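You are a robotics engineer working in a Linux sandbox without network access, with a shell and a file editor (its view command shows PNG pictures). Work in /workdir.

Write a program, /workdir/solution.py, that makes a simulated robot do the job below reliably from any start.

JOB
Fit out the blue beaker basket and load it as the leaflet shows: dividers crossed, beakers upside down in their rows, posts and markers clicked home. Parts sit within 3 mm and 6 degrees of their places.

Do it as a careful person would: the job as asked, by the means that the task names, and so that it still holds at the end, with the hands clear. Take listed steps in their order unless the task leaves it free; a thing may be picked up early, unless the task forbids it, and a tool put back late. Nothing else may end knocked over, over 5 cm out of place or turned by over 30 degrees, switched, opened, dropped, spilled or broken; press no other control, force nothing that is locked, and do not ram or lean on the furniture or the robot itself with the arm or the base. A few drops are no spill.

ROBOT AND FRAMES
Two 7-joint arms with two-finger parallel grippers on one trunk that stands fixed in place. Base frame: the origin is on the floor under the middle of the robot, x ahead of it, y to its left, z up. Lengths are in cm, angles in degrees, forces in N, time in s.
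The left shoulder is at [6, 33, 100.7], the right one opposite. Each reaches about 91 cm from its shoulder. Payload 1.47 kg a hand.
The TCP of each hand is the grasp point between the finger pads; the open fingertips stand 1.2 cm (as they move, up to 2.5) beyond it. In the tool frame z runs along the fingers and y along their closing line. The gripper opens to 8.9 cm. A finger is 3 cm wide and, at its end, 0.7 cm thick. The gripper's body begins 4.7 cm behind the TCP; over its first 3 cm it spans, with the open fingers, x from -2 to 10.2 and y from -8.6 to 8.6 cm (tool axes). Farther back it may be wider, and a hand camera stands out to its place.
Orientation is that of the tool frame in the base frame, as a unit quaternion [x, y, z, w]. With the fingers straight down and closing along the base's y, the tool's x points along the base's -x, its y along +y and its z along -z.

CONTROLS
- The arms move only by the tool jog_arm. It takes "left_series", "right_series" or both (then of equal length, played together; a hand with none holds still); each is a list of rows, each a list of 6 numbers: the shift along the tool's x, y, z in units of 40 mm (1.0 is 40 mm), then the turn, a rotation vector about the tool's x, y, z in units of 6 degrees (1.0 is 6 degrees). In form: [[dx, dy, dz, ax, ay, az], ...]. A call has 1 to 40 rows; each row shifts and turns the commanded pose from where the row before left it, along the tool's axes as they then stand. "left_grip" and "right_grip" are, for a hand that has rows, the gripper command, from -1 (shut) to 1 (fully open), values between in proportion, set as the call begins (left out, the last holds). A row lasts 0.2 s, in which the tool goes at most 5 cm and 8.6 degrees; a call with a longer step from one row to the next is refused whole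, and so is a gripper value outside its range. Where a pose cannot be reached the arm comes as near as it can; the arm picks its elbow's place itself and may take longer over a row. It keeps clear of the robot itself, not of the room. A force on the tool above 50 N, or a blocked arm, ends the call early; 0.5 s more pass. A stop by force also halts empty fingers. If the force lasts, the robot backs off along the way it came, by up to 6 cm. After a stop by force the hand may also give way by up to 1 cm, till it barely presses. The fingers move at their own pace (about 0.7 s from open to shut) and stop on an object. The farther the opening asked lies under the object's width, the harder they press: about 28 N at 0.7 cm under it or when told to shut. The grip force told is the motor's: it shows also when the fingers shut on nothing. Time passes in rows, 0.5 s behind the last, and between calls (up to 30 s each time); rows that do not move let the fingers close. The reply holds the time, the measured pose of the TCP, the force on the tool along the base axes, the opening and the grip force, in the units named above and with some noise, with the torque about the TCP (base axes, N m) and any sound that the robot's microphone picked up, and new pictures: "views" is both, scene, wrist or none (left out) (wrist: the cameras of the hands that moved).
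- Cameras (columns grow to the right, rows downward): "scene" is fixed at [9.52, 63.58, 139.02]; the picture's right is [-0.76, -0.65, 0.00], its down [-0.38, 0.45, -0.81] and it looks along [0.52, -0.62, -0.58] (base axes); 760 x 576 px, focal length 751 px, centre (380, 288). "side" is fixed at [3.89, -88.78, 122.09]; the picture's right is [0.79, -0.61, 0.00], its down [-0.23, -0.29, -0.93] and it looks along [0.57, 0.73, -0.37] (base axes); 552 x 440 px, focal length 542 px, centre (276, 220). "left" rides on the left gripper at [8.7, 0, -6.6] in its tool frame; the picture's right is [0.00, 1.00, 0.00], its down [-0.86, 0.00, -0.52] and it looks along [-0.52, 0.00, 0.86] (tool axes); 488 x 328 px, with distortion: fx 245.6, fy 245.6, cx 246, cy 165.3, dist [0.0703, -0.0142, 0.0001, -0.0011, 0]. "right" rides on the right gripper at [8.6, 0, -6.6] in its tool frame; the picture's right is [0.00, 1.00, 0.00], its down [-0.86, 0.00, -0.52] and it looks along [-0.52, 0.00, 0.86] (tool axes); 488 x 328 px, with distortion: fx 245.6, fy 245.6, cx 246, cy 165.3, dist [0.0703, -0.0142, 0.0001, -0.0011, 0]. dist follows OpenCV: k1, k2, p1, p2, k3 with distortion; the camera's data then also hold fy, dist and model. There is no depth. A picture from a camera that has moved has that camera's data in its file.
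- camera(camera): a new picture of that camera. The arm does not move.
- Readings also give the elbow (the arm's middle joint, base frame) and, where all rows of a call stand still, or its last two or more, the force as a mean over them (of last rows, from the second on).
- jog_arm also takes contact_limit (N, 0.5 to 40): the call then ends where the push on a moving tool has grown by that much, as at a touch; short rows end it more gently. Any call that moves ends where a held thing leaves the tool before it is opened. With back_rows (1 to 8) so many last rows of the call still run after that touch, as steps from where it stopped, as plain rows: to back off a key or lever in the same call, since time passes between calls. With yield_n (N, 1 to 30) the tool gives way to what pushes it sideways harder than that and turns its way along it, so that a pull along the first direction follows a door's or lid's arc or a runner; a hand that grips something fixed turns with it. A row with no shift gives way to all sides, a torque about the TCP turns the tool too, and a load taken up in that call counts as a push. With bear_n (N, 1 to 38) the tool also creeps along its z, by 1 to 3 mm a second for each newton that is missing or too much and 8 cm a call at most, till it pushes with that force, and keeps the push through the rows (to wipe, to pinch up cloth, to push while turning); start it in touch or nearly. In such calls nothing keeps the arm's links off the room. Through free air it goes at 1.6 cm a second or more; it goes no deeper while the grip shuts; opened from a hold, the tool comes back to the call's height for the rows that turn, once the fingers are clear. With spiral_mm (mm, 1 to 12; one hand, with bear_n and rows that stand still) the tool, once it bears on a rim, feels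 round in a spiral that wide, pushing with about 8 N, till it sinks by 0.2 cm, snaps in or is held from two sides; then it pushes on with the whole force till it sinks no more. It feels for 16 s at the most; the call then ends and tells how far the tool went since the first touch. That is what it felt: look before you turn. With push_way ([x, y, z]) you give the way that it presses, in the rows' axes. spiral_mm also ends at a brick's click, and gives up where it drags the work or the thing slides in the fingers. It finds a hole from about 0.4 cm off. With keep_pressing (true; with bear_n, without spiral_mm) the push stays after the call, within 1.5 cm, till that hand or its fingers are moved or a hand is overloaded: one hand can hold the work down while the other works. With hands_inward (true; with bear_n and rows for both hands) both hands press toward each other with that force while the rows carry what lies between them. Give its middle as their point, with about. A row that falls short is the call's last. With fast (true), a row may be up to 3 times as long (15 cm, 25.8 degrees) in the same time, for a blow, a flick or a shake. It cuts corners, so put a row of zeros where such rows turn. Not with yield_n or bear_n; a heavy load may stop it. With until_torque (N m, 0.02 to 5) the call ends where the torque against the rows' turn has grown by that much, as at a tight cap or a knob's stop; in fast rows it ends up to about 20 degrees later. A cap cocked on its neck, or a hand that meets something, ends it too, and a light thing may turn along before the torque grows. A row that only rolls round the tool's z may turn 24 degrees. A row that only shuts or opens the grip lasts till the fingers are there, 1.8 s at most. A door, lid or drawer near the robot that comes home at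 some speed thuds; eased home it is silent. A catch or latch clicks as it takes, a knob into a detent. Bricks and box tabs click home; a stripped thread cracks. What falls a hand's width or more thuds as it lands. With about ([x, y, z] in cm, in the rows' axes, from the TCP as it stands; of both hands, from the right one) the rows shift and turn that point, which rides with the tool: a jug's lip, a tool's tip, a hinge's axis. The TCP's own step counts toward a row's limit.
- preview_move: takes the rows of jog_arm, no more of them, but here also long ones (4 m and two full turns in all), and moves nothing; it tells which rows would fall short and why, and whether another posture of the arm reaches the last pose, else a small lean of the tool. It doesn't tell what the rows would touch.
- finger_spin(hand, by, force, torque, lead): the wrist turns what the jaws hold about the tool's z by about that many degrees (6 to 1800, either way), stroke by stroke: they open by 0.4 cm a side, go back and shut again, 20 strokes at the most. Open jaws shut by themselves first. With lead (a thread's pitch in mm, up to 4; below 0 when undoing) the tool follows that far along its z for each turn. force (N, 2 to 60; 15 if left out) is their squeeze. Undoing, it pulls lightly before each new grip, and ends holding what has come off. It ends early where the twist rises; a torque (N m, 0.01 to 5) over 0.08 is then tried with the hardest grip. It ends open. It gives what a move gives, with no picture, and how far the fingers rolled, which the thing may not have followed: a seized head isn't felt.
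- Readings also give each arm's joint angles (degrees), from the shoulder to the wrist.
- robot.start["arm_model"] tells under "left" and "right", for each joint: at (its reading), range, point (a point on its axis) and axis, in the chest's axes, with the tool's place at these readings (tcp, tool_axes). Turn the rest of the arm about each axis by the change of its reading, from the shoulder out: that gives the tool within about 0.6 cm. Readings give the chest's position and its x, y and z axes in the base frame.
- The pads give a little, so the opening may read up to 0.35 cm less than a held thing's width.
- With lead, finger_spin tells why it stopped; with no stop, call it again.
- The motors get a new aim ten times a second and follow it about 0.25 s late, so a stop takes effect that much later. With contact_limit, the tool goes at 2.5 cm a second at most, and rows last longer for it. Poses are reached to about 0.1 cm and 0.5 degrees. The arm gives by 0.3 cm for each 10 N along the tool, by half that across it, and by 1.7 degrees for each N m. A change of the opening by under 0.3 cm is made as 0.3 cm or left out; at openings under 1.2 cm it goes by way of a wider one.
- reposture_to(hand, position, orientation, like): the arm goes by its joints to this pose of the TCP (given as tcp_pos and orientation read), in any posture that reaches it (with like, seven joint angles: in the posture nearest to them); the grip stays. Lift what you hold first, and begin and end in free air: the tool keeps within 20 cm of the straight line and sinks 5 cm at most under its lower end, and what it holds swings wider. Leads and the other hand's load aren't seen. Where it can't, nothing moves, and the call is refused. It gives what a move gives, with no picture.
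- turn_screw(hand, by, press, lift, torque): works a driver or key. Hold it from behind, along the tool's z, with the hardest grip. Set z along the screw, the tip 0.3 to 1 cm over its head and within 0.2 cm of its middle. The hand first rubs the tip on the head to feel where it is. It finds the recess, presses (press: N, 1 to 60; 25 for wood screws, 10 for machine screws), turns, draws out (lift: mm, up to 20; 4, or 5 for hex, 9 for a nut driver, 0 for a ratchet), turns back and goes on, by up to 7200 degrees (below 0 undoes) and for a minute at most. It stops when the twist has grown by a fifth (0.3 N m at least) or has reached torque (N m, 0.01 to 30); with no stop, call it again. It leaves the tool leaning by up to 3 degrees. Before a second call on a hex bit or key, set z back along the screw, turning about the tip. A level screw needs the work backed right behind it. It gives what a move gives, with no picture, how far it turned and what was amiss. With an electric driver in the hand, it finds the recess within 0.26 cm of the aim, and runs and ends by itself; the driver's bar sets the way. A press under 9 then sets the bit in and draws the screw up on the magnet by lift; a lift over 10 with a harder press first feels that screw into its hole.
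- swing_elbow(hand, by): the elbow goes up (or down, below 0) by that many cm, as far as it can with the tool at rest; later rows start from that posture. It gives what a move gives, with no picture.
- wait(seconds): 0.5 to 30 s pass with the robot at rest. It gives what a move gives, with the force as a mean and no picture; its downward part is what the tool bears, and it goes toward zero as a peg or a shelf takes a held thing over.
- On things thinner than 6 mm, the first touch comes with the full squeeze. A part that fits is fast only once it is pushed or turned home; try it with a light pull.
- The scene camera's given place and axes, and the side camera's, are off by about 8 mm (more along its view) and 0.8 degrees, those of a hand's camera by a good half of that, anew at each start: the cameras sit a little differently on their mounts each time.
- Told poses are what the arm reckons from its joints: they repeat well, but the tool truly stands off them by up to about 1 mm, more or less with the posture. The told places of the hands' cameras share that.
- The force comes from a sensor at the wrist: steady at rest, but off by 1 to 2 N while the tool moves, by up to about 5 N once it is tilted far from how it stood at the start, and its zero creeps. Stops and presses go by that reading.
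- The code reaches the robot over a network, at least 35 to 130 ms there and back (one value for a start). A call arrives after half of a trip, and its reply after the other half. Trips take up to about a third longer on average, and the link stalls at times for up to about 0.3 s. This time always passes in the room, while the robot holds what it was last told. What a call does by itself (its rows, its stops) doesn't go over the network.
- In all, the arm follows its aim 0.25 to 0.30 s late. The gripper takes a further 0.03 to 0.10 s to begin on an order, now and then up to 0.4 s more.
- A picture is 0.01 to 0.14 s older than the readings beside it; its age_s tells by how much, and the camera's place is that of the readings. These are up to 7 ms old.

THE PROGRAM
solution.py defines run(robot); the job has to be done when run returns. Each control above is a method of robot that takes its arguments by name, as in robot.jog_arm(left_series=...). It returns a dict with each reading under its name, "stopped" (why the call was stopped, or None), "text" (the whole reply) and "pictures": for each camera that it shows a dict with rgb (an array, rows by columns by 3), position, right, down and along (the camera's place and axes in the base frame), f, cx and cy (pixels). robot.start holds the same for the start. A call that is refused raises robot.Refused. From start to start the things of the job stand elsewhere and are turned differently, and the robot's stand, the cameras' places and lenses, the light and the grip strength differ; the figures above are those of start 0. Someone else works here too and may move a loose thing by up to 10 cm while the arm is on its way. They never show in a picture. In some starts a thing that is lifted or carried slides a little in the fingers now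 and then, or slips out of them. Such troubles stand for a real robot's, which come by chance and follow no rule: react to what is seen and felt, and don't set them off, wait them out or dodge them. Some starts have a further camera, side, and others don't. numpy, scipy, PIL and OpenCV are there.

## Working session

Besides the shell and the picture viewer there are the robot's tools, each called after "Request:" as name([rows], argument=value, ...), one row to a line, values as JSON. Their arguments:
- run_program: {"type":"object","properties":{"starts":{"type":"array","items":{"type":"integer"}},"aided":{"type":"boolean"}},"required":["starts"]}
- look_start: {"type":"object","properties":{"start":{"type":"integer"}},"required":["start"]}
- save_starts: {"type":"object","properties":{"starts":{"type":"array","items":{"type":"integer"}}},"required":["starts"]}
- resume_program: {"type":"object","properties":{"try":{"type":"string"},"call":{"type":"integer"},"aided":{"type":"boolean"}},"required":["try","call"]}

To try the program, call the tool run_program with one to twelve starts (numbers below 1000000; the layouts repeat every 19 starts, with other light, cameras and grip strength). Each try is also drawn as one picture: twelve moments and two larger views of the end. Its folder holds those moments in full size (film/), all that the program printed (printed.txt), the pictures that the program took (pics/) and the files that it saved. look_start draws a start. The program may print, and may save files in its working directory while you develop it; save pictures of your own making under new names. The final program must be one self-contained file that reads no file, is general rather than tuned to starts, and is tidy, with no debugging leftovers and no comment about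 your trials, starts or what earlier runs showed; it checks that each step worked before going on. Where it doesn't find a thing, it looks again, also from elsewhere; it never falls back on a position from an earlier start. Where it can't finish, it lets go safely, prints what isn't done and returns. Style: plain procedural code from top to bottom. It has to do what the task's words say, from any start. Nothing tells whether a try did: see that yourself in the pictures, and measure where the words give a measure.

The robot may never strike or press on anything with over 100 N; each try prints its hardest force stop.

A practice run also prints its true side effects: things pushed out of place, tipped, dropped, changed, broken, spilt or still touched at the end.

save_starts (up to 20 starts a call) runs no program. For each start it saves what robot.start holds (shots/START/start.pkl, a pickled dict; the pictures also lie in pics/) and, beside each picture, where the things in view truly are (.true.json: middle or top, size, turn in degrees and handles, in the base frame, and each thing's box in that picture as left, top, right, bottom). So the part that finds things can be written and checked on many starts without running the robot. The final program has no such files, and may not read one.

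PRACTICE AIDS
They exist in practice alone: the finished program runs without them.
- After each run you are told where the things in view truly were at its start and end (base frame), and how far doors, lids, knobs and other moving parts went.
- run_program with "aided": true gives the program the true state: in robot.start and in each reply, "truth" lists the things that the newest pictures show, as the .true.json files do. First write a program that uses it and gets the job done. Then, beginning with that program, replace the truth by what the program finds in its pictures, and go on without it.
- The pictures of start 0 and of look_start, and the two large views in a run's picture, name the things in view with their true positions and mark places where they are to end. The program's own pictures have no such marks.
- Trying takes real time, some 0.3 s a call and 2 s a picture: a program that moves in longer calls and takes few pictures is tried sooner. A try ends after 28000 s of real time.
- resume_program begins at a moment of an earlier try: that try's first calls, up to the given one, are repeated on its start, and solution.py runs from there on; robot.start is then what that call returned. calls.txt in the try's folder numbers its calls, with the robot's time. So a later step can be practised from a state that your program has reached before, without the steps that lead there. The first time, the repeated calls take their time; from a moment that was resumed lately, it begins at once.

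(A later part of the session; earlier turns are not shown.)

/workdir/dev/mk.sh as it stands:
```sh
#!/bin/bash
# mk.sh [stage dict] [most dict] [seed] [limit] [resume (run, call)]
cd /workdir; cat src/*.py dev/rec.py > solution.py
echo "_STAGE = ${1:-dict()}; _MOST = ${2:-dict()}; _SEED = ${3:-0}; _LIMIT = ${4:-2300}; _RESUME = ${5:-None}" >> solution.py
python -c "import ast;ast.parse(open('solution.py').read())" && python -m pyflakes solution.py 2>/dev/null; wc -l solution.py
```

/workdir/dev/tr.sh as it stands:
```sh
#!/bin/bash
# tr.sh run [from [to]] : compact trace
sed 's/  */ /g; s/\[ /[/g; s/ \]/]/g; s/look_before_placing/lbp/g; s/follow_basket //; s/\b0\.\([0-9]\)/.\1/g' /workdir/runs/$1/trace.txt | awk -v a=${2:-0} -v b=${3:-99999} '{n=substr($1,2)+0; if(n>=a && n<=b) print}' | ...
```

```bash
cd /workdir && dev/tr.sh 027_start109 638 900 | cut -c1-190 | grep -v "known" | head -90
```

```text
[638 0s] WORK post 3
[638 0s] TAKE post left tilt 7->7 yaw 89->89 w 1.9 cost 3.1(1.4) from [47.4 33.2 75.1] to relay
[644 1175s] pic 0 left take
[644 1175s] fit take post q .12 [.1 .06 0. .09 -.01 -.41] 
[644 1175s] TROUBLE take not where it was seen
[644 1175s] SAY post: not where it was seen
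[644 1175s] FORGET recover post [47.5 33.2 75.1]
[650 1186s] glide follow r err [.23 -.18 1.68] F [-.6 -.7 0.] w 3.16
[662 1205s] pics look_again [1, 2, 3, 4]
[662 1205s] fit basket q .58 [.04 .02 0. 0. 0. .27] T [-.05 .01 -.04] tilt 0/0
[662 1205s] fit basket q .58 [-0. 0. 0. 0. 0. 0.] T [-.05 .01 -.04] tilt 0/0
[673 1230s] pics look_around [5, 6, 7]
[673 1230s] upright post 1
[673 1230s] fallen post pics [5, 6, 7, 1, 2, 3, 4] near [47.5 33.2 75.1] 22
[673 1230s] .07 [42.9 34.8 79.2] [-.01 -.23 .97] 
[673 1230s] .06 [53.5 31.6 96.8] [.55 .01 .83] 
[673 1230s] .06 [42.6 34.2 80.6] [.09 .26 -.96] 
[690 1258s] pics look_again [8, 9, 10, 11, 12]
[690 1258s] upright post 1
[690 1258s] fallen post pics [5, 6, 7, 1, 2, 3, 4, 8, 9, 10, 11, 12] near [47.5 33.2 75.1] 200
[690 1258s] .48 [67.9 -18.5 79.6] [.3 -.66 -.69] 
[690 1258s] .47 [68.4 -19.1 79.] [-.31 .66 .68] 
[690 1258s] .31 [69.6 -15.8 83.5] [-.6 .4 .69] 
[707 1308s] pics look_around [13, 14, 15, 16]
[707 1308s] fallen post pics [13, 14, 15, 16, 2] near [67.9 -18.5 79.6] 11.0
[707 1308s] .39 [65.2 -15.6 80.3] [.41 .27 .87] 
[707 1308s] .39 [67.1 -18. 77.9] [-.66 .57 .49] 
[707 1308s] .38 [67. -18. 77.8] [.57 -.63 -.53] 
[707 1308s] settled [65.21 -15.55 80.28] [.41 .27 .87] 
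[707 1308s] WORK post 4
[707 1308s] TAKE red beaker right tilt 0->0 yaw -70->-80 w 5.0 cost .2(.0) from [65.6 -7.8 79.3] to [52.2 -19.5 74.]
[712 1315s] pic 17 right take
[712 1315s] fit take red beaker q .74 [-.07 .11 0. 0. 0. 0.] T [-.07 .14 -.02] tilt 180/180
[714 1321s] grip r 4.79 27.5
[721 1328s] pic 18 right set_down
[721 1328s] fit measure_in_hand red beaker q .82 [.04 -.01 -.05 -.13 -.69 -.02] T [-.04 .01 .04] tilt 180/179
[722 1332s] glide lead r 3 STOP err [.01 .05 1.1] F [-.2 -.1 -.4] w 4.79
[724 1334s] done set_down None
[724 1334s] WORK post 5
[724 1334s] TAKE post left tilt 0->0 yaw 90->31 w 1.9 cost .5(.0) from [42.6 39.6 79.1] to [44.5 -13.1 76.]
[732 1345s] pic 19 left take
[732 1345s] fit take post q .78 [.03 .04 0. 0. 0. 0.] T [-.02 .02 -.03] tilt 0/0
[734 1351s] grip l 1.87 28.3
[738 1359s] glide follow l err [.01 .03 -.36] F [.7 .1 -.3] w 1.87
[740 1360s] pic 20 left lbp
[740 1360s] fit basket q .81 [-.02 .04 0. 0. 0. -.05] T [-.07 .05 -.04] tilt 0/0
[740 1360s] fit measure_in_hand post q .75 [-.01 .01 .1 .09 .4 -0.] T [.04 .03 .01] tilt 0/1
[741 1361s] glide lead l 4 err [-.06 .04 -.05] F [.4 .1 -.3] w 1.87
[742 1364s] glide lead l 10 err [-.01 -.02 -0.] F [.3 -.1 .4] w 1.87
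[743 1366s] glide click_home l err [.01 -.01 .4] F [-1.4 2. 6.7] w 1.87
[744 1367s] glide click_home l err [.05 -.06 .84] F [-2.4 2.3 12.4] w 1.87
[745 1368s] ! jog_arm {'heard': 'snap'}
[745 1368s] glide click_home l err [.11 -.14 1.17] F [-2.7 4.4 17.1] w 1.87
[745 1368s] SEAT True off [.01 -.01 .11] F [-2.7 4.4 17.1] ['snap']
[748 1372s] done put None
[748 1372s] WORK red beaker 2
[748 1372s] TAKE red beaker right tilt 0->0 yaw -80->-69 w 5.0 cost .2(.0) from [52.2 -19.4 78.7] to [65.6 -7.7 74.5]
[756 1383s] pic 21 right take
[756 1383s] fit take red beaker q .74 [-.01 -.07 0. 0. 0. 0.] T [-.11 -.02 -.09] tilt 180/180
[758 1389s] grip r 4.83 28.0
[764 1395s] pic 22 right lbp
[764 1395s] fit basket q .56 [-.13 -.02 0. 0. 0. .11] T [-.19 .03 -.04] tilt 0/0
[764 1395s] fit measure_in_hand red beaker q .82 [-.01 0. -.02 -.08 .08 -0.] T [-.04 .01 -.12] tilt 180/180
[765 1397s] glide lead r 4 err [.19 -.1 .1] F [-.2 0. -.5] w 4.83
[766 1400s] glide lead r 4 err [.21 -.03 .08] F [-.2 .1 -.4] w 4.83
[767 1402s] glide lead r 3 STOP err [.2 -.04 .7] F [-.5 -.2 .4] w 4.83
[768 1403s] glide lead r 4 err [-.06 -.06 -.04] F [-.3 -.1 -.8] w 4.83
[769 1405s] glide lead r 3 STOP err [.02 -.01 .72] F [-.5 .1 0.] w 4.83
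[770 1406s] glide lead r 4 err [0. -.08 .02] F [-.3 .3 -1.1] w 4.83
[771 1408s] glide lead r 3 STOP err [.05 -.04 .71] F [-.3 0. .1] w 4.83
[771 1408s] SEAT True off [.01 -.03 .01] F [-.3 0. .1] ['snap']
[774 1410s] pic 23 right finish
[774 1410s] fit basket q .47 [.1 -.06 0. 0. 0. -.15] T [-.09 -.03 -.04] tilt 0/0
[774 1410s] fit finish red beaker q .77 [.02 .01 0. 0. 0. 0.] T [-.08 -.03 -.09] tilt 180/180
[774 1410s] done put None
[774 1410s] WORK post 1
[774 1410s] TAKE red beaker right tilt 0->0 yaw -70->-80 w 5.0 cost .2(.0) from [65.5 -7.7 79.2] to [52.2 -19.5 74.]
[779 1413s] pic 24 right take
[779 1413s] fit take red beaker q .76 [-.04 .11 0. 0. 0. 0.] T [-.12 .08 -.09] tilt 180/180
[781 1419s] grip r 4.79 28.0
[788 1428s] pic 25 right set_down
[788 1428s] fit measure_in_hand red beaker q .82 [.03 -.01 -.04 -.12 -.49 -.02] T [-.1 -.06 -.04] tilt 180/180
[789 1432s] glide lead r 3 STOP err [.02 .06 1.03] F [-.3 0. 0.] w 4.79
[791 1434s] done set_down None
[791 1434s] WORK post 2
[791 1434s] SAY post: out of reach
[791 1434s] FORGET recover post [65.2 -15.6 80.3]
[806 1459s] pics look_again [26, 27, 28, 29]
[806 1459s] fit basket q .62 [.07 .03 0. 0. 0. .06] T [-.03 0. -.04] tilt 0/0
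[806 1459s] fit basket q .63 [0. 0. 0. 0. 0. -0.] T [-.03 0. -.04] tilt 0/0
```

```bash
cd /workdir && dev/mk.sh && tail -1 solution.py
```

```text
2251 solution.py
_STAGE = dict(); _MOST = dict(); _SEED = 0; _LIMIT = 2300; _RESUME = None
```

Request:
run_program(starts=[112,113,114,115,116,117,118,119,120,121,122,123], aided=true)

```text
start 112: the program ran to its end; ended at 1162 s after 696 calls; force stops 0; side effects: none; picture: runs/028_start112/film.png
truly, at the start (base frame, cm): beaker basket middle [61.8, -5.0, 76.2], turned -90.0 degrees; yellow divider middle [59.2, -40.9, 77.3], turned -90.0 degrees; white divider middle [55.2, -40.9, 77.3], turned -90.0 degrees; yellow divider middle [51.2, -40.9, 77.3], turned -90.0 degrees; white divider middle [47.2, -40.9, 77.3], turned -90.0 degrees; red beaker middle [66.6, 23.8, 79.2], turned 92.0 degrees; red beaker middle [57.1, 32.0, 79.2], turned 92.0 degrees; red beaker middle [76.0, 15.7, 79.2], turned 92.0 degrees; white beaker middle [57.7, 15.0, 78.7], turned 92.0 degrees; white beaker middle [75.5, 32.7, 78.7], turned 92.0 degrees; white beaker middle [66.3, 32.3, 78.7], turned 92.0 degrees; steel beaker middle [75.8, 24.2, 78.2], turned 92.0 degrees; steel beaker middle [66.9, 15.4, 78.2], turned 92.0 degrees; steel beaker middle [57.4, 23.5, 78.2], turned 92.0 degrees; stacking post middle [47.7, 34.5, 79.1], turned 90.0 degrees; stacking post middle [47.7, 30.3, 79.1], turned 90.0 degrees
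truly, at the end (base frame, cm): beaker basket middle [61.9, -4.5, 76.2], turned -89.0 degrees; yellow divider middle [62.4, -8.5, 77.2], turned 1.0 degrees; white divider middle [66.3, -4.4, 77.2], turned -89.0 degrees; yellow divider middle [62.1, -0.5, 77.2], turned 1.0 degrees; white divider middle [58.2, -4.6, 77.2], turned -89.0 degrees; red beaker middle [70.1, 3.8, 79.3], turned 73.0 degrees; red beaker middle [70.2, -4.4, 79.3], turned 66.0 degrees; red beaker middle [70.5, -12.2, 79.3], turned 73.0 degrees; white beaker middle [62.4, -12.5, 78.8], turned 74.0 degrees; white beaker middle [62.1, 3.6, 78.8], turned 64.0 degrees; white beaker middle [62.2, -4.6, 78.8], turned 72.0 degrees; steel beaker middle [53.8, 3.3, 78.3], turned 74.0 degrees; steel beaker middle [54.4, -12.6, 78.3], turned 63.0 degrees; steel beaker middle [54.2, -4.6, 78.3], turned 63.0 degrees; stacking post middle [48.8, 8.4, 80.5], turned 59.0 degrees; stacking post middle [49.4, -17.9, 80.5], turned 41.0 degrees
red beaker: lost
red beaker: not where it was seen
The basket is fitted out and loaded.
err mm 1110211111102--11
cpu 138 real 1201 pics 102

start 113: the program ran to its end; ended at 829 s after 561 calls; force stops 0; side effects: none; picture: runs/028_start113/film.png
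truly, at the start (base frame, cm): beaker basket middle [40.8, -4.2, 76.2], turned -90.0 degrees; yellow divider middle [40.8, -39.5, 77.3], turned -84.0 degrees; white divider middle [36.8, -39.9, 77.3], turned -84.0 degrees; yellow divider middle [32.8, -40.3, 77.3], turned -84.0 degrees; white divider middle [28.8, -40.7, 77.3], turned -84.0 degrees; red beaker middle [49.5, 24.4, 79.2], turned 90.0 degrees; red beaker middle [40.3, 32.9, 79.2], turned 90.0 degrees; red beaker middle [58.7, 15.9, 79.2], turned 90.0 degrees; white beaker middle [40.3, 15.9, 78.7], turned 90.0 degrees; white beaker middle [58.7, 32.9, 78.7], turned 90.0 degrees; white beaker middle [49.5, 32.9, 78.7], turned 90.0 degrees; steel beaker middle [58.7, 24.4, 78.2], turned 90.0 degrees; steel beaker middle [49.5, 15.9, 78.2], turned 90.0 degrees; steel beaker middle [40.3, 24.4, 78.2], turned 90.0 degrees; stacking post middle [27.7, 34.5, 79.1], turned 90.0 degrees; stacking post middle [27.7, 30.3, 79.1], turned 90.0 degrees
truly, at the end (base frame, cm): beaker basket middle [40.8, -4.4, 76.2], turned -90.0 degrees; yellow divider middle [41.1, -8.4, 77.2], turned -1.0 degrees; white divider middle [45.2, -4.4, 77.2], turned -90.0 degrees; yellow divider middle [41.2, -0.3, 77.2], turned 0.0 degrees; white divider middle [37.2, -4.4, 77.2], turned -91.0 degrees; red beaker middle [49.1, -12.5, 79.3], turned 51.0 degrees; red beaker middle [49.2, -4.5, 79.3], turned 49.0 degrees; red beaker middle [49.3, 3.7, 79.3], turned 89.0 degrees; white beaker middle [41.1, -12.4, 78.8], turned 60.0 degrees; white beaker middle [41.2, 3.6, 78.8], turned -20.0 degrees; white beaker middle [41.2, -4.3, 78.8], turned 40.0 degrees; steel beaker middle [33.2, 3.8, 78.3], turned 49.0 degrees; steel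 beaker middle [33.0, -12.4, 78.3], turned 80.0 degrees; steel beaker middle [33.1, -4.4, 78.3], turned 47.0 degrees; stacking post middle [54.2, -17.7, 80.5], turned 110.0 degrees; stacking post middle [28.1, 8.9, 80.5], turned 50.0 degrees
The basket is fitted out and loaded.
err mm 11011111111022--2
cpu 57 real 883 pics 73

start 114: the program ran to its end; ended at 915 s after 563 calls; force stops 0; side effects: none; picture: runs/028_start114/film.png
truly, at the start (base frame, cm): beaker basket middle [61.8, -5.0, 76.2], turned -90.0 degrees; yellow divider middle [57.8, -38.5, 77.3], turned -85.0 degrees; white divider middle [53.9, -38.9, 77.3], turned -85.0 degrees; yellow divider middle [49.9, -39.2, 77.3], turned -85.0 degrees; white divider middle [45.9, -39.6, 77.3], turned -85.0 degrees; red beaker middle [66.9, 24.0, 79.2], turned 90.0 degrees; red beaker middle [57.7, 32.5, 79.2], turned 90.0 degrees; red beaker middle [76.0, 15.4, 79.2], turned 90.0 degrees; white beaker middle [57.6, 15.5, 78.7], turned 90.0 degrees; white beaker middle [76.1, 32.4, 78.7], turned 90.0 degrees; white beaker middle [66.9, 32.5, 78.7], turned 90.0 degrees; steel beaker middle [76.1, 23.9, 78.2], turned 90.0 degrees; steel beaker middle [66.8, 15.5, 78.2], turned 90.0 degrees; steel beaker middle [57.7, 24.0, 78.2], turned 90.0 degrees; stacking post middle [47.5, 35.2, 79.1], turned 85.0 degrees; stacking post middle [47.1, 31.0, 79.1], turned 85.0 degrees
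truly, at the end (base frame, cm): beaker basket middle [61.9, -5.3, 76.2], turned -90.0 degrees; yellow divider middle [62.2, -9.3, 77.2], turned 0.0 degrees; white divider middle [66.2, -5.3, 77.2], turned -90.0 degrees; yellow divider middle [62.2, -1.3, 77.2], turned 0.0 degrees; white divider middle [58.2, -5.3, 77.2], turned -90.0 degrees; red beaker middle [70.2, -5.3, 79.3], turned 70.0 degrees; red beaker middle [70.1, 2.8, 79.3], turned 60.0 degrees; red beaker middle [70.3, -13.3, 79.3], turned 70.0 degrees; white beaker middle [62.2, -13.4, 78.8], turned 71.0 degrees; white beaker middle [62.3, 2.7, 78.8], turned 59.0 degrees; white beaker middle [62.2, -5.3, 78.8], turned 60.0 degrees; steel beaker middle [54.0, 2.7, 78.3], turned 60.0 degrees; steel beaker middle [54.2, -13.5, 78.3], turned 64.0 degrees; steel beaker middle [54.1, -5.4, 78.3], turned 64.0 degrees; stacking post middle [75.2, 7.9, 80.5], turned 96.0 degrees; stacking post middle [48.9, 7.7, 80.5], turned 57.0 degrees
The basket is fitted out and loaded.
err mm 0000111111112-2-3
cpu 55 real 928 pics 75

start 115: the program ran to its end; ended at 770 s after 496 calls; force stops 0; side effects: none; picture: runs/028_start115/film.png
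truly, at the start (base frame, cm): beaker basket middle [56.8, 0.0, 76.2], turned -90.0 degrees; yellow divider middle [52.8, -33.5, 77.3], turned -75.0 degrees; white divider middle [48.9, -34.5, 77.3], turned -75.0 degrees; yellow divider middle [45.1, -35.5, 77.3], turned -75.0 degrees; white divider middle [41.2, -36.6, 77.3], turned -75.0 degrees; red beaker middle [61.6, 28.9, 79.2], turned 88.0 degrees; red beaker middle [52.6, 37.6, 79.2], turned 88.0 degrees; red beaker middle [70.5, 20.1, 79.2], turned 88.0 degrees; white beaker middle [52.1, 20.6, 78.7], turned 88.0 degrees; white beaker middle [71.0, 37.1, 78.7], turned 88.0 degrees; white beaker middle [61.8, 37.4, 78.7], turned 88.0 degrees; steel beaker middle [70.8, 28.6, 78.2], turned 88.0 degrees; steel beaker middle [61.3, 20.4, 78.2], turned 88.0 degrees; steel beaker middle [52.4, 29.1, 78.2], turned 88.0 degrees; stacking post middle [42.7, 39.5, 79.1], turned 90.0 degrees; stacking post middle [42.7, 35.3, 79.1], turned 90.0 degrees
truly, at the end (base frame, cm): beaker basket middle [56.7, 0.0, 76.2], turned -90.0 degrees; yellow divider middle [57.0, -4.0, 77.2], turned 0.0 degrees; white divider middle [53.0, 0.0, 77.2], turned -90.0 degrees; yellow divider middle [57.0, 4.0, 77.2], turned 0.0 degrees; white divider middle [61.0, 0.1, 77.2], turned -90.0 degrees; red beaker middle [64.9, 0.1, 79.3], turned 59.0 degrees; red beaker middle [65.1, 8.2, 79.3], turned 58.0 degrees; red beaker middle [65.2, -7.8, 79.3], turned 69.0 degrees; white beaker middle [57.1, -8.0, 78.8], turned 70.0 degrees; white beaker middle [57.0, 8.0, 78.8], turned 59.0 degrees; white beaker middle [57.0, 0.1, 78.8], turned 49.0 degrees; steel beaker middle [48.9, 8.0, 78.3], turned 60.0 degrees; steel beaker middle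 [49.0, -8.1, 78.3], turned 55.0 degrees; steel beaker middle [49.0, 0.0, 78.3], turned 64.0 degrees; stacking post middle [43.8, 13.1, 80.5], turned 51.0 degrees; stacking post middle [44.0, -13.2, 80.5], turned 40.0 degrees
The basket is fitted out and loaded.
err mm 1111322111001--11
cpu 56 real 795 pics 66

start 116: the program ran to its end; ended at 1350 s after 799 calls; force stops 0; side effects: none; picture: runs/028_start116/film.png
truly, at the start (base frame, cm): beaker basket middle [56.8, 5.0, 76.2], turned -90.0 degrees; yellow divider middle [56.2, -31.9, 77.3], turned -90.0 degrees; white divider middle [52.2, -31.9, 77.3], turned -90.0 degrees; yellow divider middle [48.2, -31.9, 77.3], turned -90.0 degrees; white divider middle [44.2, -31.9, 77.3], turned -90.0 degrees; red beaker middle [62.6, 34.5, 79.2], turned 90.0 degrees; red beaker middle [53.4, 43.0, 79.2], turned 90.0 degrees; red beaker middle [71.8, 26.0, 79.2], turned 90.0 degrees; white beaker middle [53.4, 26.0, 78.7], turned 90.0 degrees; white beaker middle [71.8, 43.0, 78.7], turned 90.0 degrees; white beaker middle [62.6, 43.0, 78.7], turned 90.0 degrees; steel beaker middle [71.8, 34.5, 78.2], turned 90.0 degrees; steel beaker middle [62.6, 26.0, 78.2], turned 90.0 degrees; steel beaker middle [53.4, 34.5, 78.2], turned 90.0 degrees; stacking post middle [44.0, 45.0, 79.1], turned 91.0 degrees; stacking post middle [44.1, 40.8, 79.1], turned 91.0 degrees
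truly, at the end (base frame, cm): beaker basket middle [56.8, 4.6, 76.2], turned -89.0 degrees; yellow divider middle [57.2, 0.6, 77.2], turned 1.0 degrees; white divider middle [53.1, 4.5, 77.2], turned -89.0 degrees; yellow divider middle [57.1, 8.6, 77.2], turned 1.0 degrees; white divider middle [61.1, 4.6, 77.2], turned 91.0 degrees; red beaker middle [65.1, 4.6, 79.3], turned 61.0 degrees; red beaker middle [65.0, 12.8, 79.3], turned 60.0 degrees; red beaker middle [65.3, -3.5, 79.3], turned 62.0 degrees; white beaker middle [57.2, -3.4, 78.8], turned 62.0 degrees; white beaker middle [57.0, 12.7, 78.8], turned 61.0 degrees; white beaker middle [57.1, 4.6, 78.8], turned 51.0 degrees; steel beaker middle [48.9, 12.6, 78.3], turned 74.0 degrees; steel beaker middle [49.2, -3.5, 78.3], turned 61.0 degrees; steel beaker middle [49.0, 4.4, 78.3], turned 52.0 degrees; stacking post middle [70.4, -8.4, 80.5], turned 58.0 degrees; stacking post middle [43.8, 17.5, 80.5], turned 64.0 degrees
white divider: lost
yellow divider: not seated
The basket is fitted out and loaded.
err mm 11002211111112--0
cpu 118 real 1404 pics 126

start 117: the program ran to its end; ended at 836 s after 549 calls; force stops 0; side effects: none; picture: runs/028_start117/film.png
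truly, at the start (base frame, cm): beaker basket middle [51.8, 5.0, 76.2], turned -90.0 degrees; yellow divider middle [47.3, -25.1, 77.3], turned -81.0 degrees; white divider middle [43.4, -25.7, 77.3], turned -81.0 degrees; yellow divider middle [39.4, -26.3, 77.3], turned -81.0 degrees; white divider middle [35.5, -26.9, 77.3], turned -81.0 degrees; red beaker middle [57.6, 34.5, 79.2], turned 90.0 degrees; red beaker middle [48.4, 43.0, 79.2], turned 90.0 degrees; red beaker middle [66.8, 26.0, 79.2], turned 90.0 degrees; white beaker middle [48.4, 26.0, 78.7], turned 90.0 degrees; white beaker middle [66.8, 43.0, 78.7], turned 90.0 degrees; white beaker middle [57.6, 43.0, 78.7], turned 90.0 degrees; steel beaker middle [66.8, 34.5, 78.2], turned 90.0 degrees; steel beaker middle [57.6, 26.0, 78.2], turned 90.0 degrees; steel beaker middle [48.4, 34.5, 78.2], turned 90.0 degrees; stacking post middle [39.0, 44.6, 79.1], turned 87.0 degrees; stacking post middle [38.8, 40.4, 79.1], turned 87.0 degrees
truly, at the end (base frame, cm): beaker basket middle [51.7, 5.0, 76.2], turned -90.0 degrees; yellow divider middle [52.0, 1.1, 77.2], turned 0.0 degrees; white divider middle [56.0, 5.0, 77.2], turned -90.0 degrees; yellow divider middle [52.0, 9.0, 77.2], turned 0.0 degrees; white divider middle [48.0, 5.0, 77.2], turned -90.0 degrees; red beaker middle [60.0, -3.0, 79.3], turned 47.0 degrees; red beaker middle [60.1, 5.1, 79.3], turned 50.0 degrees; red beaker middle [60.0, 13.1, 79.3], turned 81.0 degrees; white beaker middle [52.0, -3.0, 78.8], turned 60.0 degrees; white beaker middle [52.0, 13.1, 78.8], turned 60.0 degrees; white beaker middle [51.9, 5.1, 78.8], turned 51.0 degrees; steel beaker middle [43.9, 13.0, 78.3], turned 60.0 degrees; steel beaker middle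 [44.1, -3.1, 78.3], turned 50.0 degrees; steel beaker middle [43.9, 5.0, 78.3], turned 51.0 degrees; stacking post middle [65.2, -8.0, 80.5], turned 59.0 degrees; stacking post middle [38.8, 18.1, 80.5], turned 48.0 degrees
white divider: not where it was seen
The basket is fitted out and loaded.
err mm 11111111211112--1
cpu 68 real 890 pics 76

start 118: the program ran to its end; ended at 775 s after 517 calls; force stops 0; side effects: none; picture: runs/028_start118/film.png
truly, at the start (base frame, cm): beaker basket middle [51.8, 5.0, 76.2], turned -90.0 degrees; yellow divider middle [47.1, -26.9, 77.3], turned -89.0 degrees; white divider middle [43.1, -26.9, 77.3], turned -89.0 degrees; yellow divider middle [39.1, -27.0, 77.3], turned -89.0 degrees; white divider middle [35.1, -27.0, 77.3], turned -89.0 degrees; red beaker middle [57.1, 34.2, 79.2], turned 92.0 degrees; red beaker middle [47.6, 42.3, 79.2], turned 92.0 degrees; red beaker middle [66.6, 26.1, 79.2], turned 92.0 degrees; white beaker middle [48.3, 25.3, 78.7], turned 92.0 degrees; white beaker middle [65.9, 43.1, 78.7], turned 92.0 degrees; white beaker middle [56.7, 42.7, 78.7], turned 92.0 degrees; steel beaker middle [66.3, 34.6, 78.2], turned 92.0 degrees; steel beaker middle [57.5, 25.7, 78.2], turned 92.0 degrees; steel beaker middle [47.9, 33.8, 78.2], turned 92.0 degrees; stacking post middle [37.7, 44.5, 79.1], turned 90.0 degrees; stacking post middle [37.7, 40.3, 79.1], turned 90.0 degrees
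truly, at the end (base frame, cm): beaker basket middle [51.6, 4.9, 76.2], turned -89.0 degrees; yellow divider middle [51.9, 1.0, 77.2], turned 1.0 degrees; white divider middle [55.9, 5.0, 77.2], turned -90.0 degrees; yellow divider middle [51.9, 9.0, 77.2], turned 1.0 degrees; white divider middle [47.9, 4.9, 77.2], turned -89.0 degrees; red beaker middle [59.9, -3.0, 79.3], turned 53.0 degrees; red beaker middle [60.0, 4.9, 79.3], turned 53.0 degrees; red beaker middle [59.8, 13.0, 79.3], turned 83.0 degrees; white beaker middle [52.0, -3.1, 78.8], turned 63.0 degrees; white beaker middle [51.7, 13.0, 78.8], turned 63.0 degrees; white beaker middle [52.0, 4.9, 78.8], turned 53.0 degrees; steel beaker middle [43.7, 12.8, 78.3], turned 63.0 degrees; steel beaker middle [44.0, -3.2, 78.3], turned 54.0 degrees; steel beaker middle [43.7, 4.8, 78.3], turned 53.0 degrees; stacking post middle [65.2, -8.1, 80.5], turned 71.0 degrees; stacking post middle [38.6, 17.9, 80.5], turned 52.0 degrees
The basket is fitted out and loaded.
err mm 11211111111212--1
cpu 54 real 820 pics 73

start 119: the program ran to its end; ended at 956 s after 604 calls; force stops 0; side effects: none; picture: runs/028_start119/film.png
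truly, at the start (base frame, cm): beaker basket middle [55.3, -9.6, 76.2], turned -89.0 degrees; yellow divider middle [53.7, -44.1, 77.3], turned -75.0 degrees; white divider middle [49.8, -45.1, 77.3], turned -75.0 degrees; yellow divider middle [46.0, -46.1, 77.3], turned -75.0 degrees; white divider middle [42.1, -47.1, 77.3], turned -75.0 degrees; red beaker middle [62.7, 19.3, 79.2], turned 90.0 degrees; red beaker middle [53.5, 27.8, 79.2], turned 90.0 degrees; red beaker middle [72.0, 10.9, 79.2], turned 90.0 degrees; white beaker middle [53.6, 10.8, 78.7], turned 90.0 degrees; white beaker middle [71.9, 27.9, 78.7], turned 90.0 degrees; white beaker middle [62.7, 27.8, 78.7], turned 90.0 degrees; steel beaker middle [71.9, 19.4, 78.2], turned 90.0 degrees; steel beaker middle [62.8, 10.8, 78.2], turned 90.0 degrees; steel beaker middle [53.5, 19.3, 78.2], turned 90.0 degrees; stacking post middle [43.5, 29.5, 79.1], turned 88.0 degrees; stacking post middle [43.3, 25.3, 79.1], turned 88.0 degrees
truly, at the end (base frame, cm): beaker basket middle [55.2, -9.8, 76.2], turned -89.0 degrees; yellow divider middle [55.6, -13.8, 77.2], turned 1.0 degrees; white divider middle [59.5, -9.7, 77.2], turned -89.0 degrees; yellow divider middle [55.4, -5.7, 77.2], turned 1.0 degrees; white divider middle [51.5, -9.8, 77.2], turned -89.0 degrees; red beaker middle [63.6, -17.6, 79.3], turned 65.0 degrees; red beaker middle [63.6, -9.6, 79.3], turned 61.0 degrees; red beaker middle [63.3, -1.5, 79.3], turned 72.0 degrees; white beaker middle [55.7, -17.9, 78.8], turned 62.0 degrees; white beaker middle [55.4, -1.7, 78.8], turned 66.0 degrees; white beaker middle [55.4, -9.7, 78.8], turned 52.0 degrees; steel beaker middle [47.3, -1.9, 78.3], turned 62.0 degrees; steel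 beaker middle [47.7, -18.1, 78.3], turned 62.0 degrees; steel beaker middle [47.3, -9.9, 78.3], turned 65.0 degrees; stacking post middle [42.0, 3.1, 80.5], turned 50.0 degrees; stacking post middle [42.6, -23.2, 80.5], turned 40.0 degrees
yellow divider: lost
The basket is fitted out and loaded.
err mm 1101212121121--01
cpu 70 real 958 pics 82

start 120: the program ran to its end; ended at 892 s after 558 calls; force stops 0; side effects: none; picture: runs/028_start120/film.png
truly, at the start (base frame, cm): beaker basket middle [53.0, 0.9, 76.2], turned -90.0 degrees; yellow divider middle [50.2, -36.7, 77.3], turned -86.0 degrees; white divider middle [46.2, -37.0, 77.3], turned -86.0 degrees; yellow divider middle [42.2, -37.3, 77.3], turned -86.0 degrees; white divider middle [38.2, -37.7, 77.3], turned -86.0 degrees; red beaker middle [57.6, 29.5, 79.2], turned 90.0 degrees; red beaker middle [48.4, 38.0, 79.2], turned 90.0 degrees; red beaker middle [66.8, 21.0, 79.2], turned 90.0 degrees; white beaker middle [48.4, 21.0, 78.7], turned 90.0 degrees; white beaker middle [66.8, 38.0, 78.7], turned 90.0 degrees; white beaker middle [57.6, 38.0, 78.7], turned 90.0 degrees; steel beaker middle [66.8, 29.5, 78.2], turned 90.0 degrees; steel beaker middle [57.6, 21.0, 78.2], turned 90.0 degrees; steel beaker middle [48.4, 29.5, 78.2], turned 90.0 degrees; stacking post middle [38.4, 40.6, 79.1], turned 85.0 degrees; stacking post middle [38.0, 36.4, 79.1], turned 85.0 degrees
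truly, at the end (base frame, cm): beaker basket middle [53.0, 0.9, 76.2], turned -91.0 degrees; yellow divider middle [53.3, -3.1, 77.2], turned -1.0 degrees; white divider middle [57.4, 0.8, 77.2], turned -91.0 degrees; yellow divider middle [53.4, 4.9, 77.2], turned -1.0 degrees; white divider middle [49.4, 0.9, 77.2], turned -91.0 degrees; red beaker middle [61.3, -7.1, 79.3], turned 59.0 degrees; red beaker middle [61.4, 0.8, 79.3], turned 49.0 degrees; red beaker middle [61.4, 8.9, 79.3], turned 80.0 degrees; white beaker middle [53.2, -7.1, 78.8], turned 70.0 degrees; white beaker middle [53.4, 9.0, 78.8], turned 60.0 degrees; white beaker middle [53.3, 0.8, 78.8], turned 49.0 degrees; steel beaker middle [45.3, 9.0, 78.3], turned 70.0 degrees; steel beaker middle [45.3, 1.0, 78.3], turned 47.0 degrees; steel beaker middle [45.2, -7.2, 78.3], turned 53.0 degrees; stacking post middle [66.4, -12.4, 80.5], turned 74.0 degrees; stacking post middle [40.3, 14.2, 80.5], turned 45.0 degrees
steel beaker: not where it was seen
The basket is fitted out and loaded.
err mm 11002111112022--1
cpu 62 real 923 pics 78

start 121: the program ran to its end; ended at 884 s after 566 calls; force stops 0; side effects: none; picture: runs/028_start121/film.png
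truly, at the start (base frame, cm): beaker basket middle [61.8, 5.0, 76.2], turned -90.0 degrees; yellow divider middle [59.0, -31.0, 77.3], turned -89.0 degrees; white divider middle [55.0, -31.1, 77.3], turned -89.0 degrees; yellow divider middle [51.0, -31.2, 77.3], turned -89.0 degrees; white divider middle [47.0, -31.3, 77.3], turned -89.0 degrees; red beaker middle [68.4, 34.9, 79.2], turned 90.0 degrees; red beaker middle [59.1, 43.3, 79.2], turned 90.0 degrees; red beaker middle [77.6, 26.4, 79.2], turned 90.0 degrees; white beaker middle [59.2, 26.3, 78.7], turned 90.0 degrees; white beaker middle [77.5, 43.4, 78.7], turned 90.0 degrees; white beaker middle [68.3, 43.4, 78.7], turned 90.0 degrees; steel beaker middle [77.6, 34.9, 78.2], turned 90.0 degrees; steel beaker middle [68.4, 26.4, 78.2], turned 90.0 degrees; steel beaker middle [59.2, 34.8, 78.2], turned 90.0 degrees; stacking post middle [48.9, 43.6, 79.1], turned 89.0 degrees; stacking post middle [48.8, 39.4, 79.1], turned 89.0 degrees
truly, at the end (base frame, cm): beaker basket middle [61.4, 4.9, 76.2], turned -90.0 degrees; yellow divider middle [61.7, 0.9, 77.2], turned 0.0 degrees; white divider middle [65.7, 4.9, 77.2], turned -90.0 degrees; yellow divider middle [61.7, 8.8, 77.2], turned 0.0 degrees; white divider middle [57.7, 4.8, 77.2], turned -90.0 degrees; red beaker middle [69.7, 5.1, 79.3], turned 61.0 degrees; red beaker middle [69.7, 12.9, 79.3], turned 61.0 degrees; red beaker middle [69.9, -3.0, 79.3], turned 71.0 degrees; white beaker middle [61.8, -3.2, 78.8], turned 65.0 degrees; white beaker middle [61.6, 12.9, 78.8], turned 61.0 degrees; white beaker middle [61.7, 4.9, 78.8], turned 51.0 degrees; steel beaker middle [53.6, 12.8, 78.3], turned 111.0 degrees; steel beaker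 middle [53.7, -3.2, 78.3], turned 61.0 degrees; steel beaker middle [53.6, 4.8, 78.3], turned 60.0 degrees; stacking post middle [74.9, -8.2, 80.5], turned 89.0 degrees; stacking post middle [48.5, 17.9, 80.5], turned 58.0 degrees
white beaker: lost
The basket is fitted out and loaded.
err mm 01012211110011--1
cpu 59 real 894 pics 78

start 122: the program ran to its end; ended at 751 s after 501 calls; force stops 0; side effects: none; picture: runs/028_start122/film.png
truly, at the start (base frame, cm): beaker basket middle [51.8, 5.0, 76.2], turned -90.0 degrees; yellow divider middle [49.0, -23.7, 77.3], turned -88.0 degrees; white divider middle [45.0, -23.9, 77.3], turned -88.0 degrees; yellow divider middle [41.0, -24.0, 77.3], turned -88.0 degrees; white divider middle [37.0, -24.1, 77.3], turned -88.0 degrees; red beaker middle [57.8, 34.4, 79.2], turned 90.0 degrees; red beaker middle [48.6, 42.9, 79.2], turned 90.0 degrees; red beaker middle [67.0, 25.9, 79.2], turned 90.0 degrees; white beaker middle [48.6, 25.9, 78.7], turned 90.0 degrees; white beaker middle [67.0, 42.9, 78.7], turned 90.0 degrees; white beaker middle [57.8, 42.9, 78.7], turned 90.0 degrees; steel beaker middle [67.0, 34.4, 78.2], turned 90.0 degrees; steel beaker middle [57.8, 25.9, 78.2], turned 90.0 degrees; steel beaker middle [48.6, 34.4, 78.2], turned 90.0 degrees; stacking post middle [37.7, 44.9, 79.1], turned 88.0 degrees; stacking post middle [37.5, 40.7, 79.1], turned 88.0 degrees
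truly, at the end (base frame, cm): beaker basket middle [51.7, 4.9, 76.2], turned -90.0 degrees; yellow divider middle [52.1, 0.9, 77.2], turned 0.0 degrees; white divider middle [56.1, 4.9, 77.2], turned -90.0 degrees; yellow divider middle [52.1, 8.9, 77.2], turned 0.0 degrees; white divider middle [48.1, 4.9, 77.2], turned -90.0 degrees; red beaker middle [60.1, -3.1, 79.3], turned 50.0 degrees; red beaker middle [60.2, 4.9, 79.3], turned 50.0 degrees; red beaker middle [59.9, 12.9, 79.3], turned 81.0 degrees; white beaker middle [52.1, -3.1, 78.8], turned 60.0 degrees; white beaker middle [52.0, 12.9, 78.8], turned 61.0 degrees; white beaker middle [52.0, 4.9, 78.8], turned 50.0 degrees; steel beaker middle [44.0, 13.0, 78.3], turned 60.0 degrees; steel beaker middle [43.9, -3.2, 78.3], turned 50.0 degrees; steel beaker middle [44.0, 5.0, 78.3], turned 51.0 degrees; stacking post middle [65.3, -8.2, 80.5], turned 49.0 degrees; stacking post middle [38.8, 18.0, 80.5], turned 48.0 degrees
The basket is fitted out and loaded.
err mm 00001121111101--1
cpu 52 real 777 pics 66

start 123: the program ran to its end; ended at 1076 s after 645 calls; force stops 0; side effects: none; picture: runs/028_start123/film.png
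truly, at the start (base frame, cm): beaker basket middle [51.8, 10.0, 76.2], turned -90.0 degrees; yellow divider middle [48.0, -23.9, 77.3], turned -105.0 degrees; white divider middle [44.1, -22.9, 77.3], turned -105.0 degrees; yellow divider middle [40.3, -21.9, 77.3], turned -105.0 degrees; white divider middle [36.4, -20.8, 77.3], turned -105.0 degrees; red beaker middle [57.6, 39.5, 79.2], turned 90.0 degrees; red beaker middle [48.4, 48.0, 79.2], turned 90.0 degrees; red beaker middle [66.8, 31.0, 79.2], turned 90.0 degrees; white beaker middle [48.4, 31.0, 78.7], turned 90.0 degrees; white beaker middle [66.8, 48.0, 78.7], turned 90.0 degrees; white beaker middle [57.6, 48.0, 78.7], turned 90.0 degrees; steel beaker middle [66.8, 39.5, 78.2], turned 90.0 degrees; steel beaker middle [57.6, 31.0, 78.2], turned 90.0 degrees; steel beaker middle [48.4, 39.5, 78.2], turned 90.0 degrees; stacking post middle [37.7, 49.5, 79.1], turned 90.0 degrees; stacking post middle [37.7, 45.3, 79.1], turned 90.0 degrees
truly, at the end (base frame, cm): beaker basket middle [52.2, 9.8, 76.2], turned -91.0 degrees; yellow divider middle [52.5, 5.7, 77.2], turned -1.0 degrees; white divider middle [48.6, 9.8, 77.2], turned -91.0 degrees; yellow divider middle [52.7, 13.7, 77.2], turned -1.0 degrees; white divider middle [56.6, 9.6, 77.2], turned -91.0 degrees; red beaker middle [60.4, 1.5, 79.3], turned 48.0 degrees; red beaker middle [60.7, 9.5, 79.3], turned 49.0 degrees; red beaker middle [60.8, 17.6, 79.3], turned 79.0 degrees; white beaker middle [52.4, 1.6, 78.8], turned 63.0 degrees; white beaker middle [52.8, 17.8, 78.8], turned 59.0 degrees; white beaker middle [52.6, 9.7, 78.8], turned 48.0 degrees; steel beaker middle [44.7, 18.1, 78.3], turned 69.0 degrees; steel beaker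 middle [44.3, 1.9, 78.3], turned 48.0 degrees; steel beaker middle [44.5, 10.0, 78.3], turned 52.0 degrees; stacking post middle [65.4, -3.7, 80.5], turned 72.0 degrees; stacking post middle [39.7, 23.2, 80.5], turned 49.0 degrees
green marker: laid down
The basket is fitted out and loaded.
err mm 11111212111111--1
cpu 83 real 1103 pics 94
```

```bash
cd /workdir; dev/tr.sh 028_start115 | grep -n -A28 "WORK red beaker" | cut -c1-170 | head -75; dev/tr.sh 028_start115 | tail -25 | cut -c1-170
```

```text
80:[153 249s] WORK red beaker 1
81-[153 249s] TAKE red beaker left tilt 10->9 yaw -40->-60 w 5.0 cost .4(.0) from [70.5 20.1 79.2] to [65.2 -7.9 74.5]
82-[162 262s] pic 23 left take
83-[162 262s] fit take red beaker q .93 [.02 -.14 0. 0. 0. -0.] T [.04 -.15 -.04] tilt 180/180
84-[164 268s] grip l 4.97 27.9
85-[170 275s] pic 24 left lbp
86-[170 275s] fit basket q .76 [-.09 .06 0. 0. 0. -.02] T [-.03 .01 -.05] tilt 0/0
87-[170 275s] fit measure_in_hand red beaker q .78 [-.03 -.01 -.04 -.09 .56 0.] T [-.06 -.04 -.1] tilt 180/179
88-[171 276s] glide lead l 4 err [.04 .04 .03] F [.5 .4 -.6] w 4.97
89-[172 279s] glide lead l 4 err [.04 .03 -0.] F [.6 -.2 -.7] w 4.97
90-[173 281s] glide lead l 3 STOP err [.06 .02 .77] F [.4 -.2 -.1] w 4.97
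91-[173 281s] SEAT True off [.08 .05 .07] F [.4 -.2 -.1] []
92-[176 284s] pic 25 left finish
93-[176 284s] fit basket q .76 [.06 -.05 0. 0. 0. .08] T [.02 -.03 -.05] tilt 0/0
94-[176 284s] fit finish red beaker q .76 [.03 .02 0. 0. 0. 0.] T [.03 -.12 -.1] tilt 180/180
95-[176 284s] done put None
96:[176 284s] WORK red beaker 1
97-[176 284s] TAKE red beaker left tilt 0->0 yaw -30->-59 w 5.0 cost .3(.0) from [61.6 28.9 79.1] to [65.1 .1 74.5]
98-[181 289s] pic 26 left take
99-[181 289s] fit take red beaker q .93 [-0. -.08 0. 0. 0. 0.] T [-.03 -.1 -.08] tilt 180/180
100-[183 296s] grip l 4.97 27.8
101-[189 304s] pic 27 left lbp
102-[189 304s] fit basket q .72 [-.07 -.02 0. 0. 0. -.03] T [-.04 -.05 -.05] tilt 0/0
103-[189 304s] fit measure_in_hand red beaker q .80 [0. -.02 .02 -.03 .23 0.] T [-.03 -.08 .02] tilt 180/180
104-[190 305s] glide lead l 4 err [.07 .01 -.01] F [.4 .1 -.6] w 4.97
105-[191 308s] glide lead l 4 err [.09 .02 .01] F [0. .1 -.6] w 4.97
106-[192 310s] glide lead l 3 STOP err [.11 -.01 .76] F [.3 .2 0.] w 4.97
107-[193 311s] glide lead l 4 err [0. .02 -.01] F [.3 .4 -.9] w 4.97
108-[194 313s] glide lead l 3 STOP err [0. -.03 .76] F [.5 -.4 -.2] w 4.97
109-[194 313s] SEAT True off [-.08 -.03 .06] F [.5 -.4 -.2] []
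110-[197 315s] pic 28 left finish
111-[197 315s] fit basket q .78 [.03 0. 0. 0. 0. -.03] T [-.02 -.05 -.05] tilt 0/0
112-[197 315s] fit finish red beaker q .75 [.01 -.03 0. 0. 0. 0.] T [-.01 -.13 -.1] tilt 180/180
113-[197 315s] done put None
114:[197 315s] WORK red beaker 1
115-[197 315s] TAKE red beaker left tilt 0->0 yaw -30->-60 w 5.0 cost .3(.0) from [52.6 37.6 79.1] to [65. 8.2 74.5]
116-[202 320s] pic 29 left take
117-[202 320s] fit take red beaker q .93 [-0. -.1 0. 0. 0. 0.] T [-.02 -.08 -.06] tilt 180/180
118-[204 326s] grip l 4.97 27.5
119-[210 334s] pic 30 left lbp
120-[210 334s] fit basket q .75 [.03 .01 0. 0. 0. .1] T [.02 -.03 -.05] tilt 0/0
121-[210 334s] fit measure_in_hand red beaker q .81 [-.01 -.02 -.02 -.27 .24 -.01] T [-.04 -.02 -.02] tilt 180/180
122-[211 335s] glide lead l 4 err [-.07 .02 -.08] F [.3 0. -1.] w 4.97
123-[212 338s] glide lead l 4 err [-.04 .02 -.18] F [.4 .1 -.8] w 4.97
124-[213 340s] glide lead l 3 STOP err [.02 .01 .76] F [.6 -.2 -.1] w 4.97
125-[213 340s] SEAT True off [.04 .03 .06] F [.6 -.2 -.1] []
126-[216 342s] pic 31 left finish
127-[216 342s] fit basket q .73 [-.04 -.03 0. 0. 0. -.02] T [-.02 -.06 -.05] tilt 0/0
128-[216 342s] fit finish red beaker q .75 [.01 -.07 0. 0. 0. 0.] T [-.02 -.15 -.1] tilt 180/180
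129-[216 342s] done put None
130-[216 342s] WORK white beaker 1
131-[216 342s] TAKE white beaker left tilt 0->0 yaw -50->-69 w 5.0 cost .7(.0) from [52.1 20.6 78.7] to [57.1 -8. 74.5]
132-[221 346s] pic 32 left take
133-[221 346s] fit take white beaker q .77 [.01 .02 0. 0. 0. -0.] T [.01 .02 -.02] tilt 180/180
134-[223 352s] grip l 4.91 27.7
135-[229 359s] pic 33 left lbp
136-[229 359s] fit basket q .76 [-.04 .04 0. 0. 0. .07] T [-.06 -.03 -.05] tilt 0/0
137-[229 359s] fit measure_in_hand white beaker q .71 [0. -0. -.01 -.05 -.11 0.] T [-.08 .01 .02] tilt 180/180
138-[230 360s] glide lead l 4 err [.05 .01 -.07] F [.5 -.1 -1.] w 4.91
139-[231 363s] glide lead l 4 err [.02 -.04 -.08] F [.2 0. -1.2] w 4.91
140-[232 365s] glide lead l 3 STOP err [.08 .05 .78] F [.2 -.3 .1] w 4.91
141-[232 365s] SEAT True off [.06 .03 .08] F [.2 -.3 .1] []
142-[235 368s] pic 34 left finish
[469 722s] fit basket q .83 [.04 .03 0. 0. 0. .02] T [.07 .05 -.05] tilt 0/0
[469 722s] fit measure_in_hand green marker q .80 [-.01 0. -.03 .01 .01 0.] 
[469 722s] overhang .00
[470 724s] glide lead r 4 err [-.03 .06 -.08] F [-.3 .1 0.] w 1.96
[471 727s] glide lead r 10 STOP err [.05 .07 .56] F [-.8 -.1 -.4] w 1.96
[472 728s] glide click_home r err [-0. -.06 0.] F [-.3 .5 -.3] w 1.96
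[473 730s] glide click_home r err [.03 -.01 .22] F [-1.5 -1.1 4.] w 1.96
[474 731s] glide click_home r err [.07 .02 .65] F [-2.4 -2.6 10.5] w 1.96
[475 732s] ! jog_arm {'heard': 'snap'}
[475 732s] glide click_home r err [.11 .09 .98] F [-4.3 -5.4 18.1] w 1.96
[475 732s] SEAT True off [.04 .04 .06] F [-4.3 -5.4 18.1] ['snap']
[478 736s] done put None
[494 764s] pics run [62, 63, 64, 65]
[494 764s] fit basket q .48 [-.1 -.05 0. 0. 0. -.16] T [-.02 0. -.05] tilt 0/0
[494 764s] known red beaker q .80 b .92 [65.1 -7.9 79.2] T [-.11 -.11 -.06] tilt 180/180
[494 764s] known red beaker q .72 b .90 [64.9 -0. 79.2] T [.03 -.12 -.08] tilt 180/180
[494 764s] known red beaker q .83 b .93 [65.1 8.1 79.2] T [-.04 -.11 -.07] tilt 180/180
[494 764s] known white beaker q .77 b .82 [57.1 -8.1 78.7] T [-.03 -.1 -.08] tilt 180/180
[494 764s] known white beaker q .78 b .81 [56.9 0. 78.7] T [-.07 -.06 -.07] tilt 180/180
[494 764s] known white beaker q .76 b .82 [57. 8. 78.7] T [-.05 -.02 -.08] tilt 180/180
[494 764s] known steel beaker q .83 b .84 [49.1 -8.2 78.3] T [.06 -.05 -.02] tilt 180/180
[494 764s] known steel beaker q .80 b .82 [49.1 -.1 78.3] T [.07 -.06 -.04] tilt 180/180
[494 764s] known steel beaker q .79 b .86 [49. 8. 78.3] T [.09 -.04 -.04] tilt 180/180
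[496 770s] SAY The basket is fitted out and loaded.
[496 770s] ERR mm 1 1 1 1 3 2 2 1 1 1 0 0 1 - - 1 1
```

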